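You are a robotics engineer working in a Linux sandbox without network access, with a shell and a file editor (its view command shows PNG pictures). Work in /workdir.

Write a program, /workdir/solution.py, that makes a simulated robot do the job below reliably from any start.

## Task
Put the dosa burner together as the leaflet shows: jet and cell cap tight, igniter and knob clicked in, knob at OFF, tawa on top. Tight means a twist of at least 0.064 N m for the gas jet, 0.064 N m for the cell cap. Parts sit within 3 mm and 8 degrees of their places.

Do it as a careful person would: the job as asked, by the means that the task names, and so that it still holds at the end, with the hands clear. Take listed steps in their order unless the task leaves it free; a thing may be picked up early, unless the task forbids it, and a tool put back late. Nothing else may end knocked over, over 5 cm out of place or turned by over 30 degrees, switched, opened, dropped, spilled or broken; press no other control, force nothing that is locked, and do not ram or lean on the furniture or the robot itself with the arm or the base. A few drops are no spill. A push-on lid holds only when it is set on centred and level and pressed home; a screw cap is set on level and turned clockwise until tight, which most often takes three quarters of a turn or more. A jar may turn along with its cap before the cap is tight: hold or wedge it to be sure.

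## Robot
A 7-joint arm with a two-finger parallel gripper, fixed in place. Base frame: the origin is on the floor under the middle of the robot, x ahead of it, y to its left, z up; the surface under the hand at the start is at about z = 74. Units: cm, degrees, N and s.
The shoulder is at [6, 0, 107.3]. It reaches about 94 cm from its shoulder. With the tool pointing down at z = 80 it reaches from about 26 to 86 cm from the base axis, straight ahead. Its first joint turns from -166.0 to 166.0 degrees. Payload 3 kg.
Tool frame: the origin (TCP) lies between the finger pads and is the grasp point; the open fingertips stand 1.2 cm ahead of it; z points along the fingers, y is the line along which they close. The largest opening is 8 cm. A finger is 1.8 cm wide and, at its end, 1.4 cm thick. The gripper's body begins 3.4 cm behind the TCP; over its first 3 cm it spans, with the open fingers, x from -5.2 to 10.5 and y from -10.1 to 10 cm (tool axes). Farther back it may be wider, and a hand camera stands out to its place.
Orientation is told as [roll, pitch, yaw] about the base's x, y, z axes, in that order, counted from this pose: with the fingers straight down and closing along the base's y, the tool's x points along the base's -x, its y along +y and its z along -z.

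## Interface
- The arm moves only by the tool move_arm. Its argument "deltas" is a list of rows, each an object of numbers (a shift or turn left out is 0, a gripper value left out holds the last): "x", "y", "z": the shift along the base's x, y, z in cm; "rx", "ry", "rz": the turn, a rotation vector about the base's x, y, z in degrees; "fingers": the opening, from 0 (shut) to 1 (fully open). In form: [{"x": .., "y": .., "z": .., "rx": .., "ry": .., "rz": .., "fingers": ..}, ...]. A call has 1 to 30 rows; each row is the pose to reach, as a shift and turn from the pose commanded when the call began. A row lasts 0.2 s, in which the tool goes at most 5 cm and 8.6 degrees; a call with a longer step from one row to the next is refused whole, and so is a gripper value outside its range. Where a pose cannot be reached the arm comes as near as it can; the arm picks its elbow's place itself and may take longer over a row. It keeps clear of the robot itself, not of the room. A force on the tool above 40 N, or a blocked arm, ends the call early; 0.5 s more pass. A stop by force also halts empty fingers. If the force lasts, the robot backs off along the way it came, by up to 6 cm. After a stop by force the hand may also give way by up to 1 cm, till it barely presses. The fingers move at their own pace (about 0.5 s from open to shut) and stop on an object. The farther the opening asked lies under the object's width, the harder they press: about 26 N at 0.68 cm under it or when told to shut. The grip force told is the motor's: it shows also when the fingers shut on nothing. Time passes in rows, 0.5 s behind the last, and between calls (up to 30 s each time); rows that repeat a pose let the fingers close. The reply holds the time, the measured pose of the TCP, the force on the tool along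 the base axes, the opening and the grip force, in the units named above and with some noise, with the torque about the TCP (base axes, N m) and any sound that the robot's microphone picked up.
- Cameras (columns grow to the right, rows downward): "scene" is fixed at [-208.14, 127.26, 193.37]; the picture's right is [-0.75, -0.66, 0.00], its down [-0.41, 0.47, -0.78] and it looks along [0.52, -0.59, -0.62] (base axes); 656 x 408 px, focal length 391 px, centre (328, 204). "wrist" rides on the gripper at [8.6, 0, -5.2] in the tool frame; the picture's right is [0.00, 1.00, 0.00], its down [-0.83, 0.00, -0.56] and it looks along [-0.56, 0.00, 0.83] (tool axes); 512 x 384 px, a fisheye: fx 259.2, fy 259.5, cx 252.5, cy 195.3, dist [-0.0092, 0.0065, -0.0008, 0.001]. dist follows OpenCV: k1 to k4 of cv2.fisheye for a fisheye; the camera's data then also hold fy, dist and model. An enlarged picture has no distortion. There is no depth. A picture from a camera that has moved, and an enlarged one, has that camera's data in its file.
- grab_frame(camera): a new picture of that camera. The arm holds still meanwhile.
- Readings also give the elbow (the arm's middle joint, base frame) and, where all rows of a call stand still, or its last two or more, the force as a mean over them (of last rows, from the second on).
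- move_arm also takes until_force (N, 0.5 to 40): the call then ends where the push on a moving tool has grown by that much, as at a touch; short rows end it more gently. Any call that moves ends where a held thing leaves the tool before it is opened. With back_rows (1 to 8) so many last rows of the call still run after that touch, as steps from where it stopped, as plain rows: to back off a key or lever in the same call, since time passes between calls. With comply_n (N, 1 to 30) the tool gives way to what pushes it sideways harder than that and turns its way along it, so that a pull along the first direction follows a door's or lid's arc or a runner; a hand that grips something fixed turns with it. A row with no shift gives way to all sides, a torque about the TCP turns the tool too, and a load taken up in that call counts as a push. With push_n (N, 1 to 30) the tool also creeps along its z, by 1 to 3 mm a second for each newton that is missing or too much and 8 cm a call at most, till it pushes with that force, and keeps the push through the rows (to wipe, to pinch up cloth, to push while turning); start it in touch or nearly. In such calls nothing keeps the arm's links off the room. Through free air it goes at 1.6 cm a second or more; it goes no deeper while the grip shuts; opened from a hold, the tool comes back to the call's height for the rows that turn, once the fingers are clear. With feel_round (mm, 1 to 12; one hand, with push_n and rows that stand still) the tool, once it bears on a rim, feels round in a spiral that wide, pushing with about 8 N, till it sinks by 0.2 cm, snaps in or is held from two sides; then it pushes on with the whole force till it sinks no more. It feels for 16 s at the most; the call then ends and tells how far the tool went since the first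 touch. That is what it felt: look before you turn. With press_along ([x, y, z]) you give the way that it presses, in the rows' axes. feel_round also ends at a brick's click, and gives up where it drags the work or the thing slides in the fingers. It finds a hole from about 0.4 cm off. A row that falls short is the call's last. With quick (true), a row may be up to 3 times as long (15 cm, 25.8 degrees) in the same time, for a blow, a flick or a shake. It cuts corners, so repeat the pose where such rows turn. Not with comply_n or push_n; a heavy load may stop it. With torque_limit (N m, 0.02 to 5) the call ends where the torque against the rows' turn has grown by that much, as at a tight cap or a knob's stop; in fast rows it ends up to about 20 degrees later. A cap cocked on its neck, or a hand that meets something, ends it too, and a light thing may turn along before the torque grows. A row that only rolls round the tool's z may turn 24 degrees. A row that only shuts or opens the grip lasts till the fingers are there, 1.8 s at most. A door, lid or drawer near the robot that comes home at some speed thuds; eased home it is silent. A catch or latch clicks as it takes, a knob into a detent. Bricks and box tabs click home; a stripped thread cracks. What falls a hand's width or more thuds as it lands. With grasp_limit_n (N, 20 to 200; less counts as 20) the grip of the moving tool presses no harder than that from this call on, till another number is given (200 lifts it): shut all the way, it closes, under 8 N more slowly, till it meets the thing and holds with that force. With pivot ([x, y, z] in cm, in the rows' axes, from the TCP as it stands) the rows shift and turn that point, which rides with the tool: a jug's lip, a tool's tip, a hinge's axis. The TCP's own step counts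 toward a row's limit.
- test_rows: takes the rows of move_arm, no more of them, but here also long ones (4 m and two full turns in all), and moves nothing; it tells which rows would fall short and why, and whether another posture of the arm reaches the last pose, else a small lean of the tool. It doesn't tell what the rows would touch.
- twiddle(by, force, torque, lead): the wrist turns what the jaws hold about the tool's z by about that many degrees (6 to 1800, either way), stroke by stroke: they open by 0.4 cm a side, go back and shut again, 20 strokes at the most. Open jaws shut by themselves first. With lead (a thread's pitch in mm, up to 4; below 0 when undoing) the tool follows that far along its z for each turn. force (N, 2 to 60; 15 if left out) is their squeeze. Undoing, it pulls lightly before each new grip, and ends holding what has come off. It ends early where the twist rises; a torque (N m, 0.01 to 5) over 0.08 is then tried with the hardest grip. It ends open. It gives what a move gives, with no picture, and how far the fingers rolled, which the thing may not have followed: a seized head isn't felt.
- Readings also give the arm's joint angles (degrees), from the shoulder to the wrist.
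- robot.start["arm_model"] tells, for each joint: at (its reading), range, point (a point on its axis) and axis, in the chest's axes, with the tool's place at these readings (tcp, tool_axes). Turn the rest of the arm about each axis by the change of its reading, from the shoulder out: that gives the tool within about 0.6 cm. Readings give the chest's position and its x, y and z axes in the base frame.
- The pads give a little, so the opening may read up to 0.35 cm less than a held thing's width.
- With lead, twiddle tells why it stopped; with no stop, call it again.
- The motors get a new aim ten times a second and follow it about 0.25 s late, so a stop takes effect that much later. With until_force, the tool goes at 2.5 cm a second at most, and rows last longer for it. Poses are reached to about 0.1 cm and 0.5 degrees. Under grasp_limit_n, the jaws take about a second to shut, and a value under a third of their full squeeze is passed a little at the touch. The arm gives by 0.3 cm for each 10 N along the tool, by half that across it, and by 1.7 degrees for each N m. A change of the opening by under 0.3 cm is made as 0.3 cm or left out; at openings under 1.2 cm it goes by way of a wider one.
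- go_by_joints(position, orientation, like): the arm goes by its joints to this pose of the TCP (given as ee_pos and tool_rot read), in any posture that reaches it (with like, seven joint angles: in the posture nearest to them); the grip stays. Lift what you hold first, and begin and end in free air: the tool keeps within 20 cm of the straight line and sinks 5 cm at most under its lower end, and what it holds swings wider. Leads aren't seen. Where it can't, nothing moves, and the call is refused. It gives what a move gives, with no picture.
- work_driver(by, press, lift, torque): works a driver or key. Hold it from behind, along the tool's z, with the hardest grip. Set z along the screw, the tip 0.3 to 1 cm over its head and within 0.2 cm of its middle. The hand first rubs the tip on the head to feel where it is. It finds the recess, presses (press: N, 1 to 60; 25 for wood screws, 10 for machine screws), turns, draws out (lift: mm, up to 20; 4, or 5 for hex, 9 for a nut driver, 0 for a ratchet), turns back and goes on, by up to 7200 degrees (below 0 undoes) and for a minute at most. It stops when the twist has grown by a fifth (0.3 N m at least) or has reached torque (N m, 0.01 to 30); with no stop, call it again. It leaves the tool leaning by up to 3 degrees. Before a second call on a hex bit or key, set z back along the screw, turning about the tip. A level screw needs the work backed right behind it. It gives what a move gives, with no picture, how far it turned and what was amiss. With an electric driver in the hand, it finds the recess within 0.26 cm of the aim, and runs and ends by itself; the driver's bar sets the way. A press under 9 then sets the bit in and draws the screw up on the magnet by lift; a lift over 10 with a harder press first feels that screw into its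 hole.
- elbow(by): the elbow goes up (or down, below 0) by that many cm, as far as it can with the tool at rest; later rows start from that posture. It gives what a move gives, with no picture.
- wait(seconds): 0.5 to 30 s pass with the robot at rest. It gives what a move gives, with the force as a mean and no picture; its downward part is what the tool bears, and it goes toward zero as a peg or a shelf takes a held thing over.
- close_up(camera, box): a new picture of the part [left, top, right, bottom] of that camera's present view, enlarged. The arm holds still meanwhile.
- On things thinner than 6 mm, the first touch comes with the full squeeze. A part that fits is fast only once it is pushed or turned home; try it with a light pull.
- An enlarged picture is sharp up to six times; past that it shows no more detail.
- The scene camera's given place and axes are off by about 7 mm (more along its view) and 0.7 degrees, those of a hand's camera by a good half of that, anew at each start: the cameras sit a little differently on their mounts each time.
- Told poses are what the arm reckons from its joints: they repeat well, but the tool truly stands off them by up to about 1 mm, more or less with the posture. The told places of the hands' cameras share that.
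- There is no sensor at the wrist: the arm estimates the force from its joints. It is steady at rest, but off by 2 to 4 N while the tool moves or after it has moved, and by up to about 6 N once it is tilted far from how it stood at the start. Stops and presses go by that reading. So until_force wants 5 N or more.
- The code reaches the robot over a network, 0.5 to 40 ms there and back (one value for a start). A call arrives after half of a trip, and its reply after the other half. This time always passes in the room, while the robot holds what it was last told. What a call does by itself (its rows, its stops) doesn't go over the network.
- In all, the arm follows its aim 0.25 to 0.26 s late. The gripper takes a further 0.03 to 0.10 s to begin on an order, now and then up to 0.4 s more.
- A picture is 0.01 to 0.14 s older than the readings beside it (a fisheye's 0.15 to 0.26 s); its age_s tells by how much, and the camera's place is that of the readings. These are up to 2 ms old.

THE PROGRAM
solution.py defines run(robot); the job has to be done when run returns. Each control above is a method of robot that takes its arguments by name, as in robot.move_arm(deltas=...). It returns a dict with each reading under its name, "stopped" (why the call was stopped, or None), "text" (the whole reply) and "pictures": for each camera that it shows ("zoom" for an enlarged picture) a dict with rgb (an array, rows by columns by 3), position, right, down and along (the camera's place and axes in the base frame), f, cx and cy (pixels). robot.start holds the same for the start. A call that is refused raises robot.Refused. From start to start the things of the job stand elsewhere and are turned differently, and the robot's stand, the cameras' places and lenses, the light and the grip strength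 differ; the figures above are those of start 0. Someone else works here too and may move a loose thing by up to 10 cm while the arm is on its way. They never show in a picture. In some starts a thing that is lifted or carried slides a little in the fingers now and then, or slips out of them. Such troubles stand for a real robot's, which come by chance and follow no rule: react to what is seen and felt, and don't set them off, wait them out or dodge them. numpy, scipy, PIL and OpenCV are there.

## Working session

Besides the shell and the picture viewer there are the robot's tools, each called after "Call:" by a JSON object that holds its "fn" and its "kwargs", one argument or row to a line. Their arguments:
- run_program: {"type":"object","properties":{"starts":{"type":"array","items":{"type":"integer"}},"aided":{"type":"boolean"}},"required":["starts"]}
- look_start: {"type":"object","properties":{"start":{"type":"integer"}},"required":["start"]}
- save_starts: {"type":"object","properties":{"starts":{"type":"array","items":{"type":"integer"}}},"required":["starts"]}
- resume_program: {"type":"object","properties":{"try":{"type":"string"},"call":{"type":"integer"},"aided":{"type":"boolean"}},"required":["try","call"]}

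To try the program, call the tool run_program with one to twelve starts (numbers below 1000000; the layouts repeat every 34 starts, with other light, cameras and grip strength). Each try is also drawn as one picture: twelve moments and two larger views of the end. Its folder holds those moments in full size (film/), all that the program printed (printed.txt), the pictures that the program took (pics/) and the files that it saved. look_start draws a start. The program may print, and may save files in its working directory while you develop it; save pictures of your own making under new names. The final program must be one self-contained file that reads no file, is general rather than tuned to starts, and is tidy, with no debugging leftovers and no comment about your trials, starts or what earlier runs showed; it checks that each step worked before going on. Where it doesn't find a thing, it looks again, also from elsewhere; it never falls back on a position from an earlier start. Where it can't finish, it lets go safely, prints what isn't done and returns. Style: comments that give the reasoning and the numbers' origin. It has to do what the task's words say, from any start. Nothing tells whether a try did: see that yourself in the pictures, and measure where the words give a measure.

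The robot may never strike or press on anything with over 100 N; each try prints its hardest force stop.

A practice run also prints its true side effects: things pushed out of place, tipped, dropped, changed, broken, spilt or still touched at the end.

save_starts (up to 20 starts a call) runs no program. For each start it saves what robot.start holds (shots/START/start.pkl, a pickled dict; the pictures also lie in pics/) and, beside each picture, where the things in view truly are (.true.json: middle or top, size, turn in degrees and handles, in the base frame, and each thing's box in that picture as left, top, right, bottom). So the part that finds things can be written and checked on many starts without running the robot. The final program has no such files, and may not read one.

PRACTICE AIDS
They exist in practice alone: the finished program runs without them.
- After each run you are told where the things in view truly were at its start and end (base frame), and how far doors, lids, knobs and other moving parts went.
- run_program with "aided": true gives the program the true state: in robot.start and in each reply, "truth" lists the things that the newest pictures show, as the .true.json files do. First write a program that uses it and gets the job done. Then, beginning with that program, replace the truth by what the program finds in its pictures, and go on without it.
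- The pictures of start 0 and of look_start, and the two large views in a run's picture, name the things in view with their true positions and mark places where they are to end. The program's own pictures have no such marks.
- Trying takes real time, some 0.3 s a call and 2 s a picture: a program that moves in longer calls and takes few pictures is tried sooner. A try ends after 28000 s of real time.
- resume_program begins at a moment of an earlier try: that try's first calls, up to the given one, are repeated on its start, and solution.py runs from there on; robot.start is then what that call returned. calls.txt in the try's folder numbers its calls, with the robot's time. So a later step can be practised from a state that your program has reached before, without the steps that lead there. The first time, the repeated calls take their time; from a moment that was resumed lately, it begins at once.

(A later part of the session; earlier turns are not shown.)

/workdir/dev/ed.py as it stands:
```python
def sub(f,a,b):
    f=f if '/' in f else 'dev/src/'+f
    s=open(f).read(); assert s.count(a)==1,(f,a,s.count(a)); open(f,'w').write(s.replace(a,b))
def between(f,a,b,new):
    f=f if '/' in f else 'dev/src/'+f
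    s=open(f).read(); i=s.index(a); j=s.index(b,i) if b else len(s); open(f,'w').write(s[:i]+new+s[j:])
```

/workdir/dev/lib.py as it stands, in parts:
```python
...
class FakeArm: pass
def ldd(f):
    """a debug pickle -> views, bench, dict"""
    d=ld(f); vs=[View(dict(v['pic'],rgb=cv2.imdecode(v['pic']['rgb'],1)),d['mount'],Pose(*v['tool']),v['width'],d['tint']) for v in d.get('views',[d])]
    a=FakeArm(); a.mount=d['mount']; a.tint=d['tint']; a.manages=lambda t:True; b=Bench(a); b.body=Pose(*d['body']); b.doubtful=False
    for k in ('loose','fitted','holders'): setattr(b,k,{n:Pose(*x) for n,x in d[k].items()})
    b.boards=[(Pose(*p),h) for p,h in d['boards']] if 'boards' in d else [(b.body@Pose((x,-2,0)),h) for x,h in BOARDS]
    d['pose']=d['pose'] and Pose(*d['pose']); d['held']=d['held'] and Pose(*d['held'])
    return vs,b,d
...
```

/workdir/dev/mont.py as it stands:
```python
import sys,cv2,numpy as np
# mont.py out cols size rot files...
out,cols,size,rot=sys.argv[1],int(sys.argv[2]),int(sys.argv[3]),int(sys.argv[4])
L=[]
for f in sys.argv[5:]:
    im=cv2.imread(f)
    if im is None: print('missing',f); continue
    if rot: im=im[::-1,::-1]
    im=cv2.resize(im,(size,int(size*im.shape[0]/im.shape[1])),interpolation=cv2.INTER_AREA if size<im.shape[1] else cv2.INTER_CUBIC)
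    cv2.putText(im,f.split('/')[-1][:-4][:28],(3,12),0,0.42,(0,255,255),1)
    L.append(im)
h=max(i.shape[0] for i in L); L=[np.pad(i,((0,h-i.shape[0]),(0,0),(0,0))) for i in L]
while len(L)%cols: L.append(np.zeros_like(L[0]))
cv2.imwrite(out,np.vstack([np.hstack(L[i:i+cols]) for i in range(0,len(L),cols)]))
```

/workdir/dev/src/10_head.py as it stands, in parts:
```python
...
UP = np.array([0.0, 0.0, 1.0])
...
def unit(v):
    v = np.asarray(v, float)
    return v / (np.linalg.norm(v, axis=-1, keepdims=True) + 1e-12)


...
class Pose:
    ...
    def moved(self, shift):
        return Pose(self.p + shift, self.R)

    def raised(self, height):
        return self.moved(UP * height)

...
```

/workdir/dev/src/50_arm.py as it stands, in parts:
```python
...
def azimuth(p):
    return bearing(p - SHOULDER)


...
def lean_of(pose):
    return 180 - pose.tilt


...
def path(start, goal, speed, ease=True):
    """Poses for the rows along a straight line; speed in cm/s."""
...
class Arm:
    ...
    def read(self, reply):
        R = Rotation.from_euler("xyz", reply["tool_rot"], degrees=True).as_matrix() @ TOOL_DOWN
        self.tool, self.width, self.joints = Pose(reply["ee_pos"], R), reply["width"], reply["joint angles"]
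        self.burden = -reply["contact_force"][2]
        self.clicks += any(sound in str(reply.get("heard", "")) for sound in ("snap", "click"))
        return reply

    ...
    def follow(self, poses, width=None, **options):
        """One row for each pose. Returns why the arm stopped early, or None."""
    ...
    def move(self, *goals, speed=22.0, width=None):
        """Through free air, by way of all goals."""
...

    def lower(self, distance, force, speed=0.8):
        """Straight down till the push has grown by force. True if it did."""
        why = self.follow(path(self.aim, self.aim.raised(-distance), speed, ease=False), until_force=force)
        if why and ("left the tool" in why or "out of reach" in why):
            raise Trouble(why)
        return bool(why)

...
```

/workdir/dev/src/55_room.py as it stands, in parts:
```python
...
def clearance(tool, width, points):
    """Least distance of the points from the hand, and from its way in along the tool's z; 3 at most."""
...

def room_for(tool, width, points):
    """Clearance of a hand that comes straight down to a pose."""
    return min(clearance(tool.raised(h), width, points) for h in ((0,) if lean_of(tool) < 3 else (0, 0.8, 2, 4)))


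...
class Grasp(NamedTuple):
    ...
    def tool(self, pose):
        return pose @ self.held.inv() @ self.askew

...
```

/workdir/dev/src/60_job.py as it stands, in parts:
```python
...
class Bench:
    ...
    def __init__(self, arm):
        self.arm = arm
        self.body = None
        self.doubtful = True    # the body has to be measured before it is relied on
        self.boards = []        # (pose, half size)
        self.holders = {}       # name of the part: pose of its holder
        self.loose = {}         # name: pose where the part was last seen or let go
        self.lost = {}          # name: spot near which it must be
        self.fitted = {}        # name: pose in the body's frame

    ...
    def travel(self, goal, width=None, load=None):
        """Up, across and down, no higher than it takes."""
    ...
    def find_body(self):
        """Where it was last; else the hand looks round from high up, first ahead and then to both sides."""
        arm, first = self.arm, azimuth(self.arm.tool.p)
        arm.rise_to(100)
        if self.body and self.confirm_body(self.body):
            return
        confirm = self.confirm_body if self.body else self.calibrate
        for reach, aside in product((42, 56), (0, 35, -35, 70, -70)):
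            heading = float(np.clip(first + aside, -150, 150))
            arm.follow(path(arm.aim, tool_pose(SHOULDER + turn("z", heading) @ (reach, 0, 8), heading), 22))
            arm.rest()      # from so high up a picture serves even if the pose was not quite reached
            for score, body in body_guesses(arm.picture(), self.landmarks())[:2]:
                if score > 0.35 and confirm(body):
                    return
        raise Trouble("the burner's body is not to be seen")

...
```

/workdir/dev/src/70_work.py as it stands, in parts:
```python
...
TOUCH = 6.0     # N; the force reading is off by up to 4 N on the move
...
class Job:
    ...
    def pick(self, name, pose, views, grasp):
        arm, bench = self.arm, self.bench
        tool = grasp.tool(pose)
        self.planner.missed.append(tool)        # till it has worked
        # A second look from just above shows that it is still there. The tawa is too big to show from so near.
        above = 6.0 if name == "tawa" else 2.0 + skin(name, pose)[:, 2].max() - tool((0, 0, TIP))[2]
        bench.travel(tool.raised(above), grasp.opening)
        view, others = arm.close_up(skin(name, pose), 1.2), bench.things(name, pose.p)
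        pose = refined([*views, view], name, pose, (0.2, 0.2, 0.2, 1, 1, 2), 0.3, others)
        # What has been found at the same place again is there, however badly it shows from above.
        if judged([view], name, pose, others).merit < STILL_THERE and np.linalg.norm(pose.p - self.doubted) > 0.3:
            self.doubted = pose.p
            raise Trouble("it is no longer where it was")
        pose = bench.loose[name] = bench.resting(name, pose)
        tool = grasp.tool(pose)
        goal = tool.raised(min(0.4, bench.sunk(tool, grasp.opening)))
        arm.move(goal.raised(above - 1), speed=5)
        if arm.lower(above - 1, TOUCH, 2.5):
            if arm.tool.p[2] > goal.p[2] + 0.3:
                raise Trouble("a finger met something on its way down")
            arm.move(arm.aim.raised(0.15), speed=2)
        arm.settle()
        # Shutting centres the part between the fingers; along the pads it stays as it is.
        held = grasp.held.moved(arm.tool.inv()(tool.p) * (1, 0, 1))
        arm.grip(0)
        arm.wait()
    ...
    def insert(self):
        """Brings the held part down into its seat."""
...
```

```bash
cd /workdir && for s in 104 107 109; do echo == $s; n=$(grep -n "DROP" runs/042_start$s/trace.txt | tail -1 | cut -d: -f1); tail -n +$n runs/042_start$s/trace.txt | grep -v LOST | head -22 | cut -c1-190; done; for s in 106 117; do echo == $s; grep -B7 -A4 "force on\|above 40\|40 N" runs/042_start$s/trace.txt | cut -c1-200; done
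```

```text
== 104
665 DROP stand 17 27 [-6.59  1.99  6.65] tilt 0.0 yaw 88.3
667 !!!! stand: the arm stopped on its way: the held thing left the tool (injected)
672 spots stand 0.08[-11.7   5.2  -7.2]0 0.07[-8.  16.5 -7.2]0 0.04[-2.7  6.9  0.1]0 0.04[-19.4   6.3  -6.3]0 T [-7.3  1.1 -1.2] 22 -4 cpu 6
680 exam stand [-11.88   4.85  -0.45] tilt 38.4 yaw 2.5 m 0.08 w 0.8 T [-7.3  1.1 -1.2] 22 -4 twist 135 cpu 34 
687 exam stand [-9.36 15.7  -1.78] tilt 37.9 yaw 5.8 m 0.04 w 0.1 T [-7.3  1.1 -1.2] 22 -4 twist 48 cpu 30 
690 spots stand 0.07[-7.2 15.1 -7.2]0 0.04[-12.8   5.9  -7.3]0 0.04[-4.4  4.7 -0. ]0 0.03[-10.6  21.8  -7.2]0 T [-7.3  1.1 -1.2] 22 -4 cpu 5
697 exam stand [-6.91 14.01 -0.58] tilt 36.7 yaw 119.5 m 0.04 w 0.2 T [-7.3  1.1 -1.2] 22 -4 twist -45 cpu 27 
701 spots stand 0.09[-14.3  -8.5  -7.3]0 0.05[-12.9  -0.6  -7.2]0 0.05[-3.9 -2.7  0. ]0 0.04[-10.4   0.2  -0.1]0 T [-7.3  1.1 -1.2] 22 -4 cpu 5
708 exam stand [-13.57  -7.49  -1.42] tilt 30.1 yaw 152.5 m 0.08 w 0.6 T [-7.3  1.1 -1.2] 22 -4 twist 3 cpu 31 
715 exam stand [-12.82   1.15  -0.66] tilt 37.7 yaw 55.0 m 0.08 w 0.7 T [-7.3  1.1 -1.2] 22 -4 twist 3 cpu 31 
718 spots stand 0.08[-1.5 13.5 -7.3]0 0.06[-6.6  1.9  0.1]0 0.04[ 5.8 22.  -7.2]0 0.03[ 2.7 10.1  0. ]0 T [-7.3  1.1 -1.2] 22 -4 cpu 5
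725 exam stand [-0.34 13.22 -1.7 ] tilt 39.2 yaw -172.7 m 0.04 w 0.2 T [-7.3  1.1 -1.2] 22 -4 twist 2 cpu 31 
732 exam stand [-5.69  1.27  2.79] tilt 18.3 yaw 3.1 m 0.20 w 3.0 T [-7.3  1.1 -1.2] 22 -4 twist 3 cpu 34 
735 spots stand 0.06[-13.    6.   -7.2]0 0.04[-13.9  15.3  -7.3]0 0.04[-3.7  7.3  0.1]0 0.03[-19.6   0.6  -6.2]0 T [-7.3  1.1 -1.2] 22 -4 cpu 4
742 exam stand [-12.72   4.25  -5.53] tilt 2.0 yaw -65.0 m 0.07 w 0.5 T [-7.3  1.1 -1.2] 22 -4 twist 2 cpu 35 
745 spots stand 0.08[-13.6  14.3  -7.2]0 0.05[-7.6 22.4 -7.2]0 0.04[-0.4  0.1  0. ]0 0.03[-0.7 -8.7 -0. ]0 T [-7.3  1.1 -1.2] 22 -4 cpu 5
752 exam stand [-12.69  13.24  -0.36] tilt 37.7 yaw 84.5 m 0.04 w 0.1 T [-7.3  1.1 -1.2] 22 -4 twist -45 cpu 35 
759 exam stand [-7.75 22.26 -7.17] tilt 0.4 yaw 73.7 m 0.01 w 0.0 T [-7.3  1.1 -1.2] 22 -4 twist 2 cpu 28 
762 spots stand 0.06[-3.3  3.2 -0.1]0 0.04[-5.2 -7.9 -0. ]0 0.02[14.4 17.6 -7.2]0 0.02[ 4.6 21.3 -7.3]0 T [-7.3  1.1 -1.2] 22 -4 cpu 5
769 exam stand [-5.3   3.08  0.39] tilt 3.9 yaw -67.7 m 0.12 w 1.4 T [-7.3  1.1 -1.2] 22 -4 twist 3 cpu 37 
772 spots stand 0.05[-17.    7.9  -6.3]0 0.04[30.1 10.2 -6.2]0 0.04[-4.6  2.1  0. ]0 0.02[4.3 5.1 0. ]0 T [-7.3  1.1 -1.2] 22 -4 cpu 5
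779 exam stand [-17.54   5.78   0.33] tilt 38.8 yaw -100.2 m 0.05 w 0.3 T [-7.3  1.1 -1.2] 22 -4 twist 3 cpu 33 
== 107
664 DROP tawa 14 18 [2.6  1.57 7.67] tilt 0.3 yaw -44.6
666 !!!! tawa: the arm stopped on its way: the held thing left the tool (injected)
671 spots tawa 0.08[14.3  7.2 -7.2]0 0.07[22.6  6.3 -6.2]0 0.06[-5.1 17.2 -7.3]0 0.06[1.7 2.  0. ]0 T [2.8 1.3 6. ] 0 -45 cpu 3
678 exam tawa [12.87  6.9   0.44] tilt 38.1 yaw 58.1 m 0.11 w 0.5 T [2.8 1.3 6. ] 0 -45 twist 3 cpu 10 
      widebody 0.24 n 948
685 exam tawa [22.54  5.94  1.34] tilt 38.2 yaw 12.9 m 0.08 w 0.5 T [2.8 1.3 6. ] 0 -45 twist 3 cpu 6 
688 spots tawa 0.10[13.9 12.  -7.3]0 0.06[ 2.4  1.1 -0. ]0 0.05[ 1.3 13.8 -7.3]0 0.03[17.7 20.7 -6.3]0 T [2.8 1.3 6. ] 0 -45 cpu 2
      widebody 0.21 n 1185
695 exam tawa [12.46 11.48 -4.62] tilt 17.7 yaw 102.0 m 0.11 w 0.7 T [2.8 1.3 6. ] 0 -45 twist 3 cpu 10 
702 exam tawa [2.45 1.18 4.18] tilt 12.1 yaw -32.6 m 0.22 w 1.6 T [2.8 1.3 6. ] 0 -45 twist 3 cpu 11 
705 spots tawa 0.02[1.8 3.3 0. ]0 0.02[10.9  8.2 -7.3]0 0.01[ 0.5  9.7 -7.2]0 0.01[11.1 10.7 -0. ]0 T [2.8 1.3 6. ] 0 -45 cpu 2
708 spots tawa 0.09[ 6.7 12.8 -7.3]0 0.06[-8.1 12.9 -7.3]0 0.05[4.2 1.6 0. ]0 0.04[-0.6 23.6 -7.2]0 T [2.8 1.3 6. ] 0 -45 cpu 3
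716 exam tawa [ 5.07 12.15 -2.03] tilt 30.8 yaw -159.4 m 0.11 w 0.6 T [2.8 1.3 6. ] 0 -45 twist 136 cpu 11 
      widebody 0.24 n 1345
724 exam tawa [-5.98 12.94 -0.67] tilt 37.0 yaw 39.7 m 0.08 w 0.4 T [2.8 1.3 6. ] 0 -45 twist -47 cpu 9 
727 spots tawa 0.07[13.  10.8 -7.3]0 0.06[21.1 10.2 -6.3]0 0.05[11.9  8.6 -0. ]0 0.05[1.3 2.  0. ]0 T [2.8 1.3 6. ] 0 -45 cpu 2
      widebody 0.23 n 847
734 exam tawa [20.61  9.22  0.21] tilt 38.2 yaw 52.4 m 0.08 w 0.4 T [2.8 1.3 6. ] 0 -45 twist 3 cpu 6 
737 spots tawa 0.07[4.3 9.7 0. ]0 0.06[15.1 22.3 -7.3]0 0.03[ 3.3 24.4 -7.3]0 0.02[ 27.6 -28.1  -7.3]0 T [2.8 1.3 6. ] 0 -45 cpu 2
744 exam tawa [6.25 9.45 1.51] tilt 0.9 yaw -61.8 m 0.15 w 0.9 T [2.8 1.3 6. ] 0 -45 twist 3 cpu 10 
      widebody 0.16 n 360
751 exam tawa [15.58 21.34 -7.44] tilt 1.0 yaw 26.0 m 0.05 w 0.3 T [2.8 1.3 6. ] 0 -45 twist 2 cpu 6 
== 109
669 DROP tawa 13 16 [0.97 0.52 7.63] tilt 0.1 yaw -40.8
671 !!!! tawa: the arm stopped on its way: the held thing left the tool (injected)
      674 move_arm {} [28.88, 38.32, 91.72] [0.6, 0.0, 2.2]  stopped in row 11: the held thing left the tool; the commanded pose is now the measured on
674 !!!! tawa: the arm stopped on its way: stopped in row 11: the held thing left the tool; the commanded pose is now the measured one
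679 spots tawa 0.07[-17.   -3.7  -6.2]0 0.05[-12.6  -4.6  -0. ]0 0.03[-11.9   5.1  -7.3]0 0.02[-25.3   3.2  -6.2]0 T [-18.9  -2.9  -8.8] 23 -60 cpu 2
686 exam tawa [-17.19  -3.55  -6.06] tilt 4.2 yaw -56.2 m 0.16 w 1.0 T [-18.9  -2.9  -8.8] 23 -60 twist 4 cpu 10 
689 spots tawa 0.12[-17.5  -2.9  -6.3]0 0.04[-18.3   8.5  -7.3]0 0.03[-12.8  -4.7  -0. ]0 0.01[10.7  9.4 -7.2]0 T [-18.9  -2.9  -8.8] 23 -60 cpu 2
692 spots tawa 0.15[-17.4  -2.7  -6.2]0 0.04[-10.2   7.8  -7.2]0 0.04[-13.1  -4.4  -0. ]0 0.02[-24.2   8.7  -6.3]0 T [-18.9  -2.9  -8.8] 23 -60 cpu 2
695 spots tawa 0.05[-17.1  -1.3  -6.2]0 0.03[-13.5  -0.9   0. ]0 0.03[-25.7  -7.7  -6.2]0 0.02[-13.1   7.4  -7.3]0 T [-18.9  -2.9  -8.8] 23 -60 cpu 2
702 exam tawa [-17.93  -2.97  -2.49] tilt 22.9 yaw -60.1 m 0.53 w 4.8 T [-18.9  -2.9  -8.8] 23 -60 twist 3 cpu 11 
709 exam tawa [-17.94  -2.95  -2.54] tilt 22.8 yaw -60.1 m 0.48 w 4.5 T [-18.9  -2.9  -8.8] 23 -60 twist 4 cpu 1 
712 look2 tawa [0.02 0.02 0.04] m 0.41
714   lower True tips 1.74 twist 23 lean 20
714 !!!! tawa: a finger met something on its way down
724 exam tawa [-18.09  -3.13  -2.61] tilt 22.6 yaw -58.6 m 0.47 w 4.3 T [-19.2  -3.1  -8.8] 23 -58 twist 4 cpu 9 
727 look2 tawa [0.01 0.01 0.03] m 0.36
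729   lower True tips 1.69 twist 25 lean 20
729 !!!! tawa: a finger met something on its way down
739 exam tawa [-18.41  -3.45  -2.65] tilt 22.2 yaw -56.3 m 0.47 w 4.3 T [-19.4  -3.4  -8.8] 22 -56 twist 4 cpu 10 
742 look2 tawa [-0.02  0.02  0.02] m 0.36
744   lower True tips 1.74 twist 26 lean 18
744 !!!! tawa: a finger met something on its way down
== 106
== 117
      grasp 5.7 (180, 0) askew [0. 0. 0.] twist 2 lean 0 open 7.1 cost 0.0 room 1.51 sunk 0.00 SPOT cpu 1
314 look2 cup [ 0.01 -0.02 -0.05] m 0.41
325   lower True [  0.   -12.26   2.61] tilt 179.9 yaw -176.3 twist -16 lean 0
336 exam cup [ -0.   -12.26   2.54] tilt 179.8 yaw -176.3 m 0.49 w 8.0 T [  0.  -12.3  -0. ] 180 169 twist 3 cpu 2 
      grasp 5.7 (135, 180) askew [0. 0. 0.] twist -18 lean 45 open 7.1 cost 0.0 room 1.08 sunk 0.00 SPOT cpu 0
348 look2 cup [-0.01 -0.03 -0.02] m 0.38
361   lower True [ -0.23 -10.96   2.88] tilt 90.2 yaw 100.2 twist 16 lean 45
      362 move_arm {} [45.98, 34.3, 84.21] [-0.1, 1.0, 1.7]  stopped in row 2: the force on the tool passed its limit at 40 N (the readings are from af
      367 go_by_joints [79.1, -29.6, -33.2, 135.4, -16.8, 70.9, 14.5] -> [39.6, -24.5, 0.8, 136.2, 0.4, 68.1, -0.6]
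374 exam cup [ -0.24 -10.42  -0.06] tilt 0.2 yaw 43.8 m 0.52 w 7.9 T [ -0.2 -10.4  -0. ] 0 163 twist 3 cpu 2 
      grasp 5.7 (0, 0) askew [0. 0. 0.] twist -5 lean 0 open 7.1 cost 0.0 room 1.80 sunk 0.00 seat cpu 0
377 look2 cup [-0.    0.01 -0.06] m 0.48
```

```bash
cd /workdir && grep -n "passed its limit\|limit at" runs/042_start106/log.txt | cut -c1-400; n=$(grep "passed its limit\|limit at" runs/042_start106/log.txt | head -1 | cut -d' ' -f1); awk -v n=$n '{k=$1+0} (k>n-45 && k<n+20) || (k==0 && p) {print; p=1; next} k>0{p=0}' runs/042_start106/trace.txt | cut -c1-180; grep "^36[0-3] " runs/042_start117/log.txt | cut -c1-450; tail -32 runs/042_start107/trace.txt | grep -v "out of reach" | cut -c1-180; grep "out of reach" runs/042_start107/log.txt | head -3 | cut -c1-500;  grep "out of reach" runs/042_start107/log.txt | tail -1 | cut -c1-500; python3 dev/mont.py dev/m.png 3 512 0 runs/042_start104/d672_over_all.jpg runs/042_start104/d732_exam_stand.jpg runs/042_start107/d671_over_all.jpg runs/042_start109/d679_over_all.jpg runs/042_start109/d709_exam_tawa.jpg runs/042_start109/d712_look2_tawa.jpg
```

```text
548:548 move_arm 11 {'z': -1.7} {'until_force': 6.0} => time: 953.4 | ee_pos: [34.18, 29.74, 84.63] | tool_rot: [0.0, -1.3, 42.1] | contact_force: [-0.1, 0.6, -1.1] | width: 1.13 | stops so far: 1, the hardest at 40 N | stopped in row 6: the force on the tool passed its limit at 40 N (the readings are from after the stop); the commanded pose is now the measured one [45.8, 4.2, 0.7, 155.3, -0.4, 19
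506 inhand cap  [ 0.    0.03 -0.01] [0.25 0.08 0.03] m 0.33 w 2.73
510   lower True [ -7.17 -12.35   0.44] tilt 0.2 yaw -104.9 twist -3 lean 0
      511 twiddle 360.0 83.13 None 
      512 twiddle 360.0 83.01 None 
      513 twiddle 314.0 82.94 the twist at the wrist rose to the torque asked for 
      body  [0. 0.] 0.20 n 30
522 exam cap [ -7.12 -12.43   0.05] tilt 0.9 yaw 48.0 m 0.40 w 5.2 T [ -7.1 -12.4  -0. ] 0 -26 twist 4 cpu 2 SEATED
522 ===== cap True t=916
529 exam knob [39.23 -9.74 -6.22] tilt 0.4 yaw -1.1 m 0.54 w 8.4 T [39.2 -9.7 -6.2] 0 -1 twist 3 cpu 3 
      grasp 1.1 (0, 0) askew [0. 0. 0.] twist 32 lean 0 open 2.5 cost 0.0 room 1.37 sunk 0.00 seat cpu 0
532 look2 knob [-0.01 -0.01  0.09] m 0.58
544 inhand knob  [-0.05  0.04 -0.05] [0.07 1.26 0.13] m 0.42 w 1.13
548   lower True [  7.28 -12.26   0.91] tilt 0.1 yaw -0.3 twist -4 lean 1
      549 move_arm {'push_n': 9, 'feel_round': 2, 'press_along': [0, 0, -1]} [34.17, 29.73, 84.09] [-0.5, 1.1, -0.7]  stopped in row 5: it sank and bears again, or is held from two
561 exam knob [  7.25 -12.3    0.31] tilt 2.2 yaw 0.0 m 0.47 w 7.5 T [  7.3 -12.3   0.2] 0 -0 twist 4 cpu 5 SEATED
567   lower True tips 2.80 twist -4 lean 0
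360 wait   {'seconds': 0.5} => time: 516.6 | ee_pos: [45.93, 34.29, 86.25] | tool_rot: [-0.3, 44.8, 56.1] | contact_force: [-1.2, 1.6, 0.0] | mean force: [-1.14, 1.59, -0.03] | width: 5.65 [88.0, 58.4, -57.1, 91.5, 26.6, 97.4, -35.4]
361 move_arm 9 {'z': -2.5} {'until_force': 6.0} => time: 519.1 | ee_pos: [45.98, 34.31, 84.22] | tool_rot: [-0.3, 44.8, 56.1] | contact_force: [-0.6, 0.3, 2.8] | width: 5.65 | stopped in row 9: the force on the tool changed by as much as was asked; the commanded pose now lies on the row's line, as far along as the tool got [87.5, 60.6, -56.4, 91.0, 28.1, 96.3, -35.5]
362 move_arm 3 {'fingers': 0.82}  => time: 520.4 | ee_pos: [45.98, 34.3, 84.21] | tool_rot: [-0.3, 44.9, 56.4] | contact_force: [-0.1, 1.0, 1.7] | mean force: [-0.4, 0.75, 2.86] | width: 6.55 | stops so far: 1, the hardest at 40 N | stopped in row 2: the force on the tool passed its limit at 40 N (the readings are from after the stop); the commanded pose is now the measured one [87.6, 60.6, -56.3, 91.1, 28.0, 96.1, -35.7]
363 wait   {'seconds': 0.5} => time: 521.4 | ee_pos: [45.99, 34.3, 84.22] | tool_rot: [-0.3, 44.9, 56.4] | contact_force: [-0.1, 1.0, 1.7] | mean force: [-0.07, 0.92, 1.75] | width: 6.55 | stops so far: 1, the hardest at 40 N [87.6, 60.6, -56.3, 91.1, 27.9, 96.2, -35.7]
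      widebody 0.23 n 1251
787 exam tawa [-0.39 13.26  0.41] tilt 39.3 yaw 50.9 m 0.08 w 0.5 T [2.8 1.3 6. ] 0 -45 twist -46 cpu 10 
787 LOST tawa [-1.04 14.49 -7.26]
790 spots tawa T [2.8 1.3 6. ] 0 -45 cpu 0
793 spots tawa T [2.8 1.3 6. ] 0 -45 cpu 0
797 spots tawa T [2.8 1.3 6. ] 0 -45 cpu 0
797 LOST tawa [ 0.04 -0.02  7.51]
797 REOPEN ['top', 'knob', 'stand', 'tawa']
      body DOUBT [0. 0.] 0.15 n 413
808 body False (array([55.4 , 37.66, 81.25]), -42.1) [ 0.16  0.39 -0.29  0.21 -0.23 -0.26] [ 0.   -0.05]
841 !!!! top: the burner's body is not to be seen
      844 go_by_joints [62.2, -78.0, -56.8, 130.0, -58.6, 106.0, 50.3] -> [-30.1, -24.4, 0.1, 136.0, 0.2, 68.5, -0.1]
847 body False (array([55.4 , 37.66, 81.25]), -42.1) [ 0.16  0.39 -0.29  0.21 -0.23 -0.26] [ 0.   -0.05]
880 !!!! top: the burner's body is not to be seen
      883 go_by_joints [-10.1, -74.6, -57.5, 130.3, -56.6, 102.8, 48.6] -> [-96.9, -24.4, -2.7, 136.0, -1.1, 68.2, 1.0]
887 body False (array([55.4 , 37.66, 81.25]), -42.1) [ 0.16  0.39 -0.29  0.21 -0.23 -0.26] [ 0.   -0.05]
921 !!!! top: the burner's body is not to be seen
947 !!!! not done: top, knob, stand, tawa
real 2867.5524559020996 cpu 412.343467183
923 move_arm 20 {'x': 55.75, 'y': 35.61, 'z': -9.3, 'rx': 0.12, 'ry': 0.66, 'rz': 120.84}  => time: 1669.0 | ee_pos: [-7.38, -5.6, 109.36] | tool_rot: [-0.9, -0.2, -74.0] | contact_force: [-1.7, -1.0, 1.6] | width: 8.01 | out of reach, approached as far as the arm can: row 14 (row 14: the arm would meet the robot's body; short by 0.6 cm and 1.0 degrees) [-121.3, -94.7, -19.2, 169.0, -20.3, 104.3, -51.1]
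925 move_arm 20 {'x': 55.85, 'y': 35.74, 'z': -9.33, 'rx': 0.65, 'ry': 0.1, 'rz': 121.24}  => time: 1671.6 | ee_pos: [-6.51, -4.97, 109.25] | tool_rot: [-0.4, -0.2, -72.0] | contact_force: [-0.6, -0.1, 0.6] | width: 8.01 | out of reach, approached as far as the arm can: row 2 (row 2: the arm would meet the robot's body; short by 0.7 cm and 1.0 degrees) [-140.5, -92.7, -9.8, 170.5, -10.0, 101.6, -70.2]
927 move_arm 20 {'x': 54.92, 'y': 35.12, 'z': -9.16, 'rx': 0.41, 'ry': 0.16, 'rz': 119.06}  => time: 1673.4 | ee_pos: [-6.4, -4.93, 109.25] | tool_rot: [-0.4, -0.2, -72.0] | contact_force: [0.3, -0.2, 1.0] | width: 8.01 | out of reach, approached as far as the arm can: row 1 (row 1: the arm would meet the robot's body; short by 0.4 cm and 1.0 degrees) [-140.5, -93.0, -9.8, 170.6, -10.0, 101.9, -70.1]
947 move_arm 20 {'x': 54.84, 'y': 35.06, 'z': -9.16, 'rx': 0.41, 'ry': 0.16, 'rz': 119.06}  => time: 1691.2 | ee_pos: [-6.4, -4.93, 109.25] | tool_rot: [-0.3, -0.2, -72.0] | contact_force: [0.2, -0.3, 1.0] | width: 8.01 | out of reach, approached as far as the arm can: row 1 (row 1: the arm would meet the robot's body; short by 0.5 cm and 1.0 degrees) [-140.5, -93.0, -9.8, 170.5, -10.0, 101.9, -70.1]
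```

View /workdir/dev/m.png

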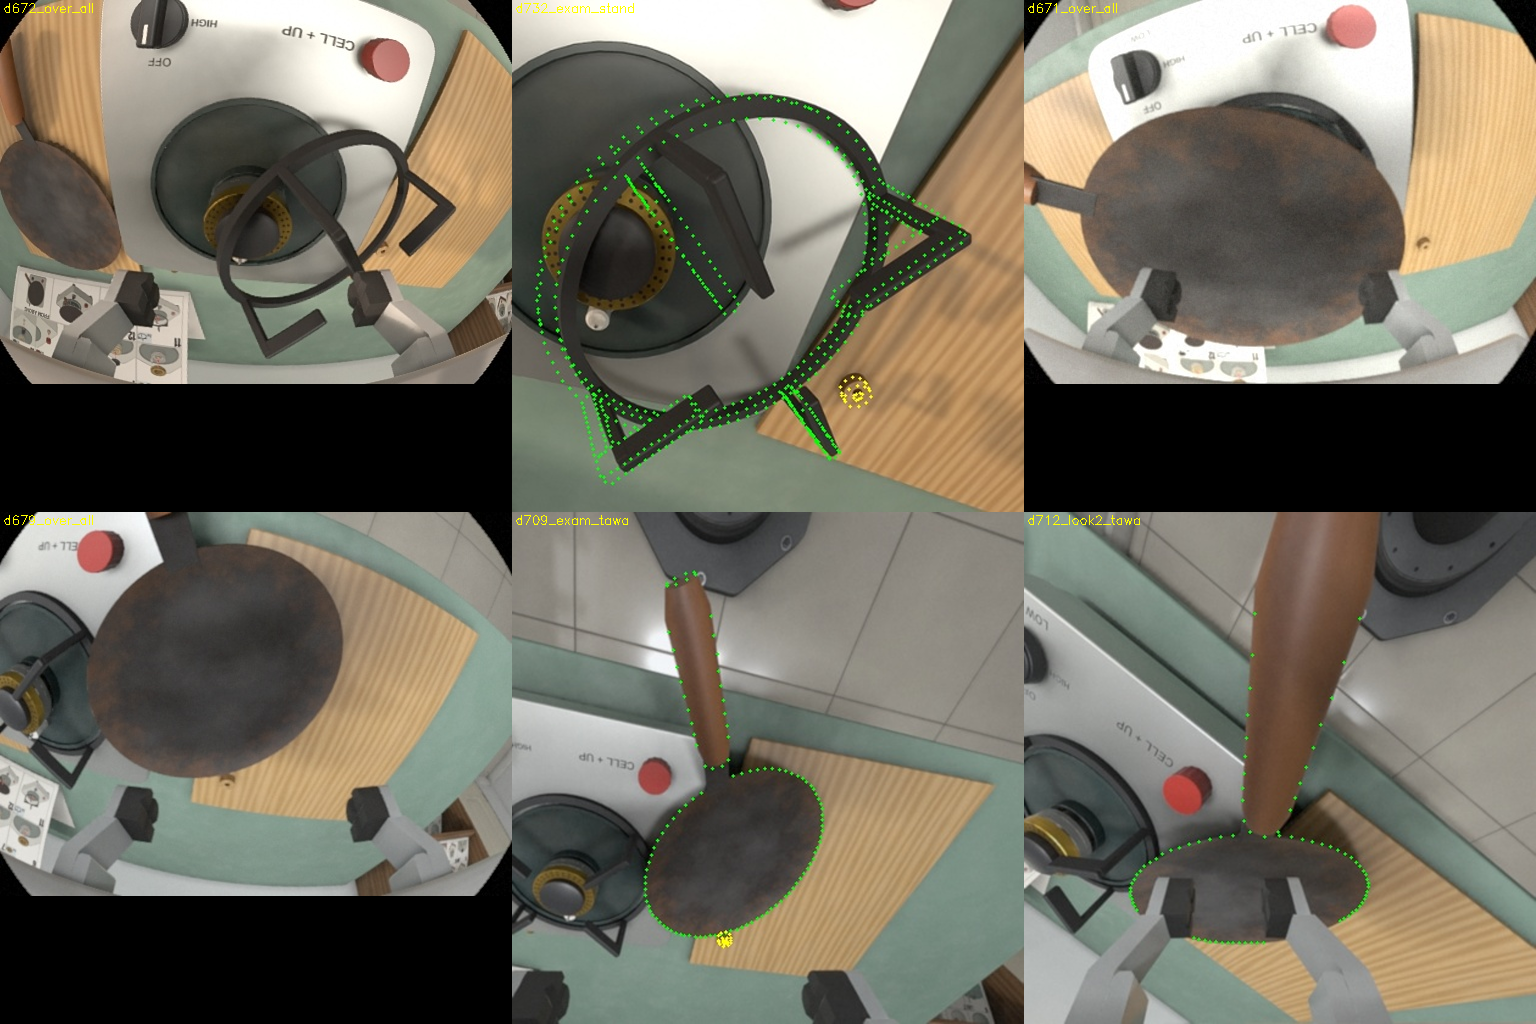

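```bash
cd /workdir && python3 - <<'E'
import sys; sys.path.insert(0,'dev')
from ed import *
sub('50_arm.py','''    def lower(self, distance, force, speed=0.8):
        """Straight down till the push has grown by force. True if it did."""
        why = self.follow(path(self.aim, self.aim.raised(-distance), speed, ease=False), until_force=force)''','''    def lower(self, distance, force, speed=0.8, up=UP):
        """Straight down till the push has grown by force. True if it did."""
        why = self.follow(path(self.aim, self.aim.moved(-distance * up), speed, ease=False), until_force=force)''')
sub('55_room.py','''def room_for(tool, width, points):
    """Clearance of a hand that comes straight down to a pose."""
    return min(clearance(tool.raised(h), width, points) for h in ((0,) if lean_of(tool) < 3 else (0, 0.8, 2, 4)))''','''def way_out(tool):
    """The steepest way up along the pads' faces, on which they slide past what is between them."""
    return unit(UP - tool.R[2, 1] * tool.R[:, 1])


def room_for(tool, width, points):
    """Clearance of a hand on its way down to a pose."""
    heights = (0,) if lean_of(tool) < 3 else (0, 0.8, 2, 4)
    return min(clearance(tool.moved(h * way_out(tool)), width, points) for h in heights)''')
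sub('70_work.py','bench.travel(tool.raised(above), grasp.opening)','bench.travel(tool.moved(above * way_out(tool)), grasp.opening)')
sub('70_work.py','''        arm.move(goal.raised(above - 1), speed=5)
        if arm.lower(above - 1, TOUCH, 2.5):''','''        arm.move(goal.moved((above - 1) * way_out(goal)), speed=5)
        if arm.lower(above - 1, TOUCH, 2.5, way_out(goal)):''')
sub('60_job.py','''        """Where it was last; else the hand looks round from high up, first ahead and then to both sides."""
        arm, first = self.arm, azimuth(self.arm.tool.p)
''','''        """Where it was last; else the hand looks round from high up, in a loop to both sides of its start."""
        arm = self.arm
''')
sub('60_job.py','''        for reach, aside in product((42, 56), (0, 35, -35, 70, -70)):
            heading = float(np.clip(first + aside, -150, 150))
''','''        for reach, aside in [*product([42], (0, 35, 70)), *product([56], (70, 35, 0, -35, -70)), (42, -70), (42, -35)]:
            heading = float(np.clip(self.ahead + aside, -150, 150))
''')
sub('60_job.py','''        self.arm = arm
        self.body = None''','''        self.arm, self.ahead = arm, azimuth(arm.tool.p)
        self.body = None''')
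sub('dev/lib.py' ,"a=FakeArm(); ","a=FakeArm(); a.tool=vs[0].tool; ") if False else None
s=open('dev/lib.py').read().replace("a=FakeArm(); a.mount","a=FakeArm(); a.tool=vs[0].tool; a.mount"); open('dev/lib.py','w').write(s)
E
for s in 104 105 106 107 108 109 110 112 113 114 115 117; do awk -v s=$s '/DROP/{name=$3; d=$0; n=0; on=1; next} on&&$2=="exam"&&$3==name{n++; last=$0; getline; if($2!="LOST"){sub(/twist.*/,"",last); print s,n,last; on=0}}' runs/042_start$s/trace.txt; done | cut -c1-140; nproc
```

```text
104 1 117 exam pan [-3.72 -0.73  2.03] tilt 15.5 yaw -1.1 m 0.40 w 7.3 T [-3.8 -0.8 -0.5] 16 -2 
104 5 338 exam cup [-3.1   0.72  1.03] tilt 24.6 yaw 4.6 m 0.43 w 7.0 T [-3.6  0.8 -0.5] 25 54 
104 1 441 exam ring [-23.47  -6.92  -6.27] tilt 0.5 yaw 166.5 m 0.39 w 5.0 T [-23.4  -6.9  -6.2] 0 -180 
105 1 120 exam pan [-29.47  -7.82  -5.03] tilt 8.8 yaw 1.9 m 0.52 w 9.9 T [-29.6  -7.8  -6.5] 9 3 
105 3 339 exam cup [-4.09  0.73  0.88] tilt 18.8 yaw -31.2 m 0.52 w 8.3 T [-4.5  0.9 -0.3] 19 -37 
105 1 414 exam ring [-5.05 -1.53  0.94] tilt 19.5 yaw 8.4 m 0.44 w 5.6 T [-5.3 -1.6 -0.5] 19 -111 
105 1 727 exam tawa [24.54  6.13 -6.21] tilt 0.5 yaw -90.4 m 0.43 w 3.9 T [24.6  6.2 -6.2] 0 -90 
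106 1 118 exam pan [-29.26  -9.01  -5.27] tilt 7.2 yaw 3.6 m 0.52 w 9.8 T [-29.3  -9.   -6.3] 7 4 
106 1 277 exam cup [-15.49  -0.07  -3.86] tilt 161.4 yaw 168.5 m 0.34 w 5.2 T [-15.9  -0.1  -7.5] 162 -158 
106 1 403 exam ring [-0.11 -0.01  2.43] tilt 0.6 yaw 167.8 m 0.42 w 5.5 T [ 0.  -0.   2.5] 0 76 
106 1 611 exam stand [-36.76   8.05  -6.21] tilt 0.2 yaw 93.7 m 0.53 w 10.0 T [-36.8   8.   -6.2] 0 4 
106 1 695 exam tawa [23.36  9.38 -6.21] tilt 0.3 yaw -81.6 m 0.41 w 3.7 T [23.3  9.4 -6.2] 0 -81 
107 1 123 exam pan [-20.87  -3.45  -4.65] tilt 12.0 yaw 3.5 m 0.61 w 11.5 T [-21.   -3.7  -7. ] 12 3 
107 1 285 exam cup [-18.45   6.01  -6.36] tilt 0.3 yaw 42.1 m 0.58 w 9.2 T [-18.4   5.9  -6.2] 0 -6 
107 1 355 exam ring [-9.33 -1.07  0.32] tilt 9.5 yaw 42.5 m 0.52 w 6.6 T [-9.5 -1.1 -0.5] 11 32 
107 1 594 exam stand [-34.15  14.53  -6.21] tilt 0.4 yaw 87.1 m 0.41 w 7.8 T [-34.2  14.5  -6.2] 0 -3 
108 1 118 exam pan [-34.38  -9.67  -6.23] tilt 0.3 yaw -16.4 m 0.50 w 9.3 T [-34.3  -9.7  -6.2] 0 -16 
108 1 292 exam cup [-5.02  0.87  0.21] tilt 0.1 yaw 41.0 m 0.56 w 8.7 T [-5.   0.8  0.2] 0 -43 
108 1 364 exam ring [-0.06 -0.01  2.46] tilt 0.0 yaw 41.0 m 0.51 w 6.8 T [-0.1 -0.   2.5] 0 63 
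108 1 573 exam stand [-0.09  0.06  0.03] tilt 0.2 yaw 89.9 m 0.50 w 9.4 T [-0.1 -0.  -0. ] 0 -90 
108 1 627 exam tawa [29.54  3.42 -6.24] tilt 0.4 yaw -92.3 m 0.44 w 4.1 T [29.5  3.4 -6.2] 0 -92 
109 1 124 exam pan [-24.5   -7.16  -4.9 ] tilt 10.0 yaw 95.8 m 0.55 w 10.3 T [-24.7  -7.2  -6.8] 10 96 
109 1 291 exam cup [-21.02   4.09  -6.38] tilt 0.6 yaw 44.7 m 0.57 w 8.9 T [-21.    4.   -6.2] 0 2 
109 1 361 exam ring [-20.76  -4.64  -6.25] tilt 0.5 yaw 164.7 m 0.40 w 5.1 T [-20.7  -4.7  -6.2] 0 2 
109 1 599 exam stand [-28.55   9.62  -5.6 ] tilt 4.2 yaw 71.1 m 0.50 w 9.4 T [-28.7   9.5  -6.5] 4 -19 
109 2 702 exam tawa [-17.93  -2.97  -2.49] tilt 22.9 yaw -60.1 m 0.53 w 4.8 T [-18.9  -2.9  -8.8] 23 -60 
110 1 194 exam pan [-3.17 -1.    1.93] tilt 12.3 yaw -5.6 m 0.36 w 6.3 T [-3.3 -1.2 -0.8] 16 -6 
110 5 387 exam cup [-11.43   0.71  -0.07] tilt 0.2 yaw 45.8 m 0.61 w 9.7 T [-11.4   0.8  -0. ] 0 -26 
110 2 466 exam ring [-0.08  0.01  2.48] tilt 0.9 yaw 45.8 m 0.55 w 7.4 T [-0.   0.   2.5] 0 159 
110 1 675 exam stand [0.09 0.16 0.04] tilt 0.3 yaw 90.0 m 0.51 w 9.8 T [ 0.1  0.2 -0. ] 0 -90 
110 1 729 exam tawa [28.79  5.98 -6.22] tilt 0.4 yaw -88.6 m 0.43 w 3.9 T [28.9  6.1 -6.2] 0 -89 
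112 1 118 exam pan [-28.18  -6.41  -4.86] tilt 10.1 yaw -71.4 m 0.43 w 7.8 T [-28.3  -6.5  -6.5] 10 -71 
112 1 312 exam cup [-28.22  -1.65  -6.3 ] tilt 0.7 yaw 45.1 m 0.58 w 9.1 T [-28.2  -1.6  -6.2] 0 -18 
112 1 381 exam ring [-21.67  -7.83  -6.27] tilt 0.4 yaw 165.1 m 0.41 w 5.3 T [-21.6  -7.8  -6.2] 0 -5 
112 1 619 exam stand [-17.93   5.4   -2.69] tilt 23.7 yaw 44.1 m 0.49 w 9.5 T [-19.1   5.4  -7.8] 24 -51 
112 1 735 exam tawa [28.96  7.88 -6.24] tilt 0.7 yaw -96.4 m 0.45 w 4.1 T [29.   7.8 -6.2] 0 -97 
113 1 117 exam pan [-1.34 -0.56  1.18] tilt 9.0 yaw 0.5 m 0.39 w 7.0 T [-1.5 -0.5 -0.5] 9 0 
113 1 263 exam cup [-21.68   5.29  -6.29] tilt 0.2 yaw 46.1 m 0.56 w 9.0 T [-21.7   5.3  -6.2] 0 3 
113 1 335 exam ring [-11.23  -5.6   -0.06] tilt 0.9 yaw -74.0 m 0.39 w 5.0 T [-11.2  -5.5  -0. ] 0 29 
113 1 602 exam stand [-34.26   6.11  -6.23] tilt 0.3 yaw 91.9 m 0.55 w 10.6 T [-34.3   6.1  -6.2] 0 2 
113 1 685 exam tawa [24.71  6.08 -6.23] tilt 0.7 yaw -91.2 m 0.40 w 3.6 T [24.6  6.  -6.2] 0 -91 
114 1 140 exam pan [-30.97 -11.77  -6.21] tilt 0.2 yaw 0.8 m 0.56 w 10.4 T [-31.  -11.8  -6.2] 0 1 
114 3 337 exam cup [ 0.01 -0.04  0.53] tilt 0.1 yaw 44.8 m 0.70 w 11.0 T [-0.  -0.   0.5] 0 -67 
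114 1 377 exam ring [-19.29  -9.74  -6.29] tilt 0.6 yaw 44.8 m 0.43 w 5.5 T [-19.4  -9.8  -6.2] 0 2 
114 1 616 exam stand [-31.7    7.35  -6.2 ] tilt 0.1 yaw 85.9 m 0.52 w 9.9 T [-31.8   7.3  -6.2] 0 86 
114 1 700 exam tawa [18.46  5.19 -2.61] tilt 22.0 yaw -65.6 m 0.49 w 4.4 T [ 19.2   5.3 -10.8] 22 -65 
115 1 148 exam pan [-34.94 -16.68  -6.23] tilt 0.4 yaw 4.4 m 0.49 w 9.0 T [-34.9 -16.7  -6.2] 0 4 
115 1 284 exam cup [-20.39  -3.73  -6.27] tilt 0.5 yaw 47.4 m 0.56 w 8.9 T [-20.4  -3.7  -6.2] 0 3 
115 1 356 exam ring [-0.08 -0.    2.46] tilt 0.9 yaw 47.4 m 0.45 w 6.0 T [-0.  -0.   2.5] 0 44 
115 1 567 exam stand [-34.92   1.86  -6.18] tilt 0.4 yaw 99.6 m 0.49 w 9.3 T [-34.9   1.9  -6.2] 0 -171 
115 1 651 exam tawa [18.88  5.59 -2.75] tilt 21.3 yaw -68.5 m 0.42 w 3.7 T [ 19.8   5.7 -10.2] 22 -69 
117 1 117 exam pan [-40.18  -8.55  -6.21] tilt 0.2 yaw -5.9 m 0.55 w 10.2 T [-40.2  -8.5  -6.2] 0 -6 
117 1 285 exam cup [-24.22   1.01  -3.67] tilt 179.9 yaw -136.2 m 0.48 w 7.9 T [-24.2   0.9  -6.2] 180 -154 
117 1 436 exam ring [-5.18 -1.16  0.96] tilt 19.9 yaw 41.3 m 0.50 w 6.4 T [-5.5 -1.2 -0.5] 19 -45 
117 1 709 exam stand [-37.08  10.62  -6.16] tilt 0.0 yaw 83.1 m 0.55 w 10.6 T [-37.1  10.6  -6.2] 0 -7 
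117 1 793 exam tawa [23.41  5.08 -6.19] tilt 0.7 yaw -74.3 m 0.43 w 3.9 T [23.3  5.1 -6.2] 0 -74 
2
```

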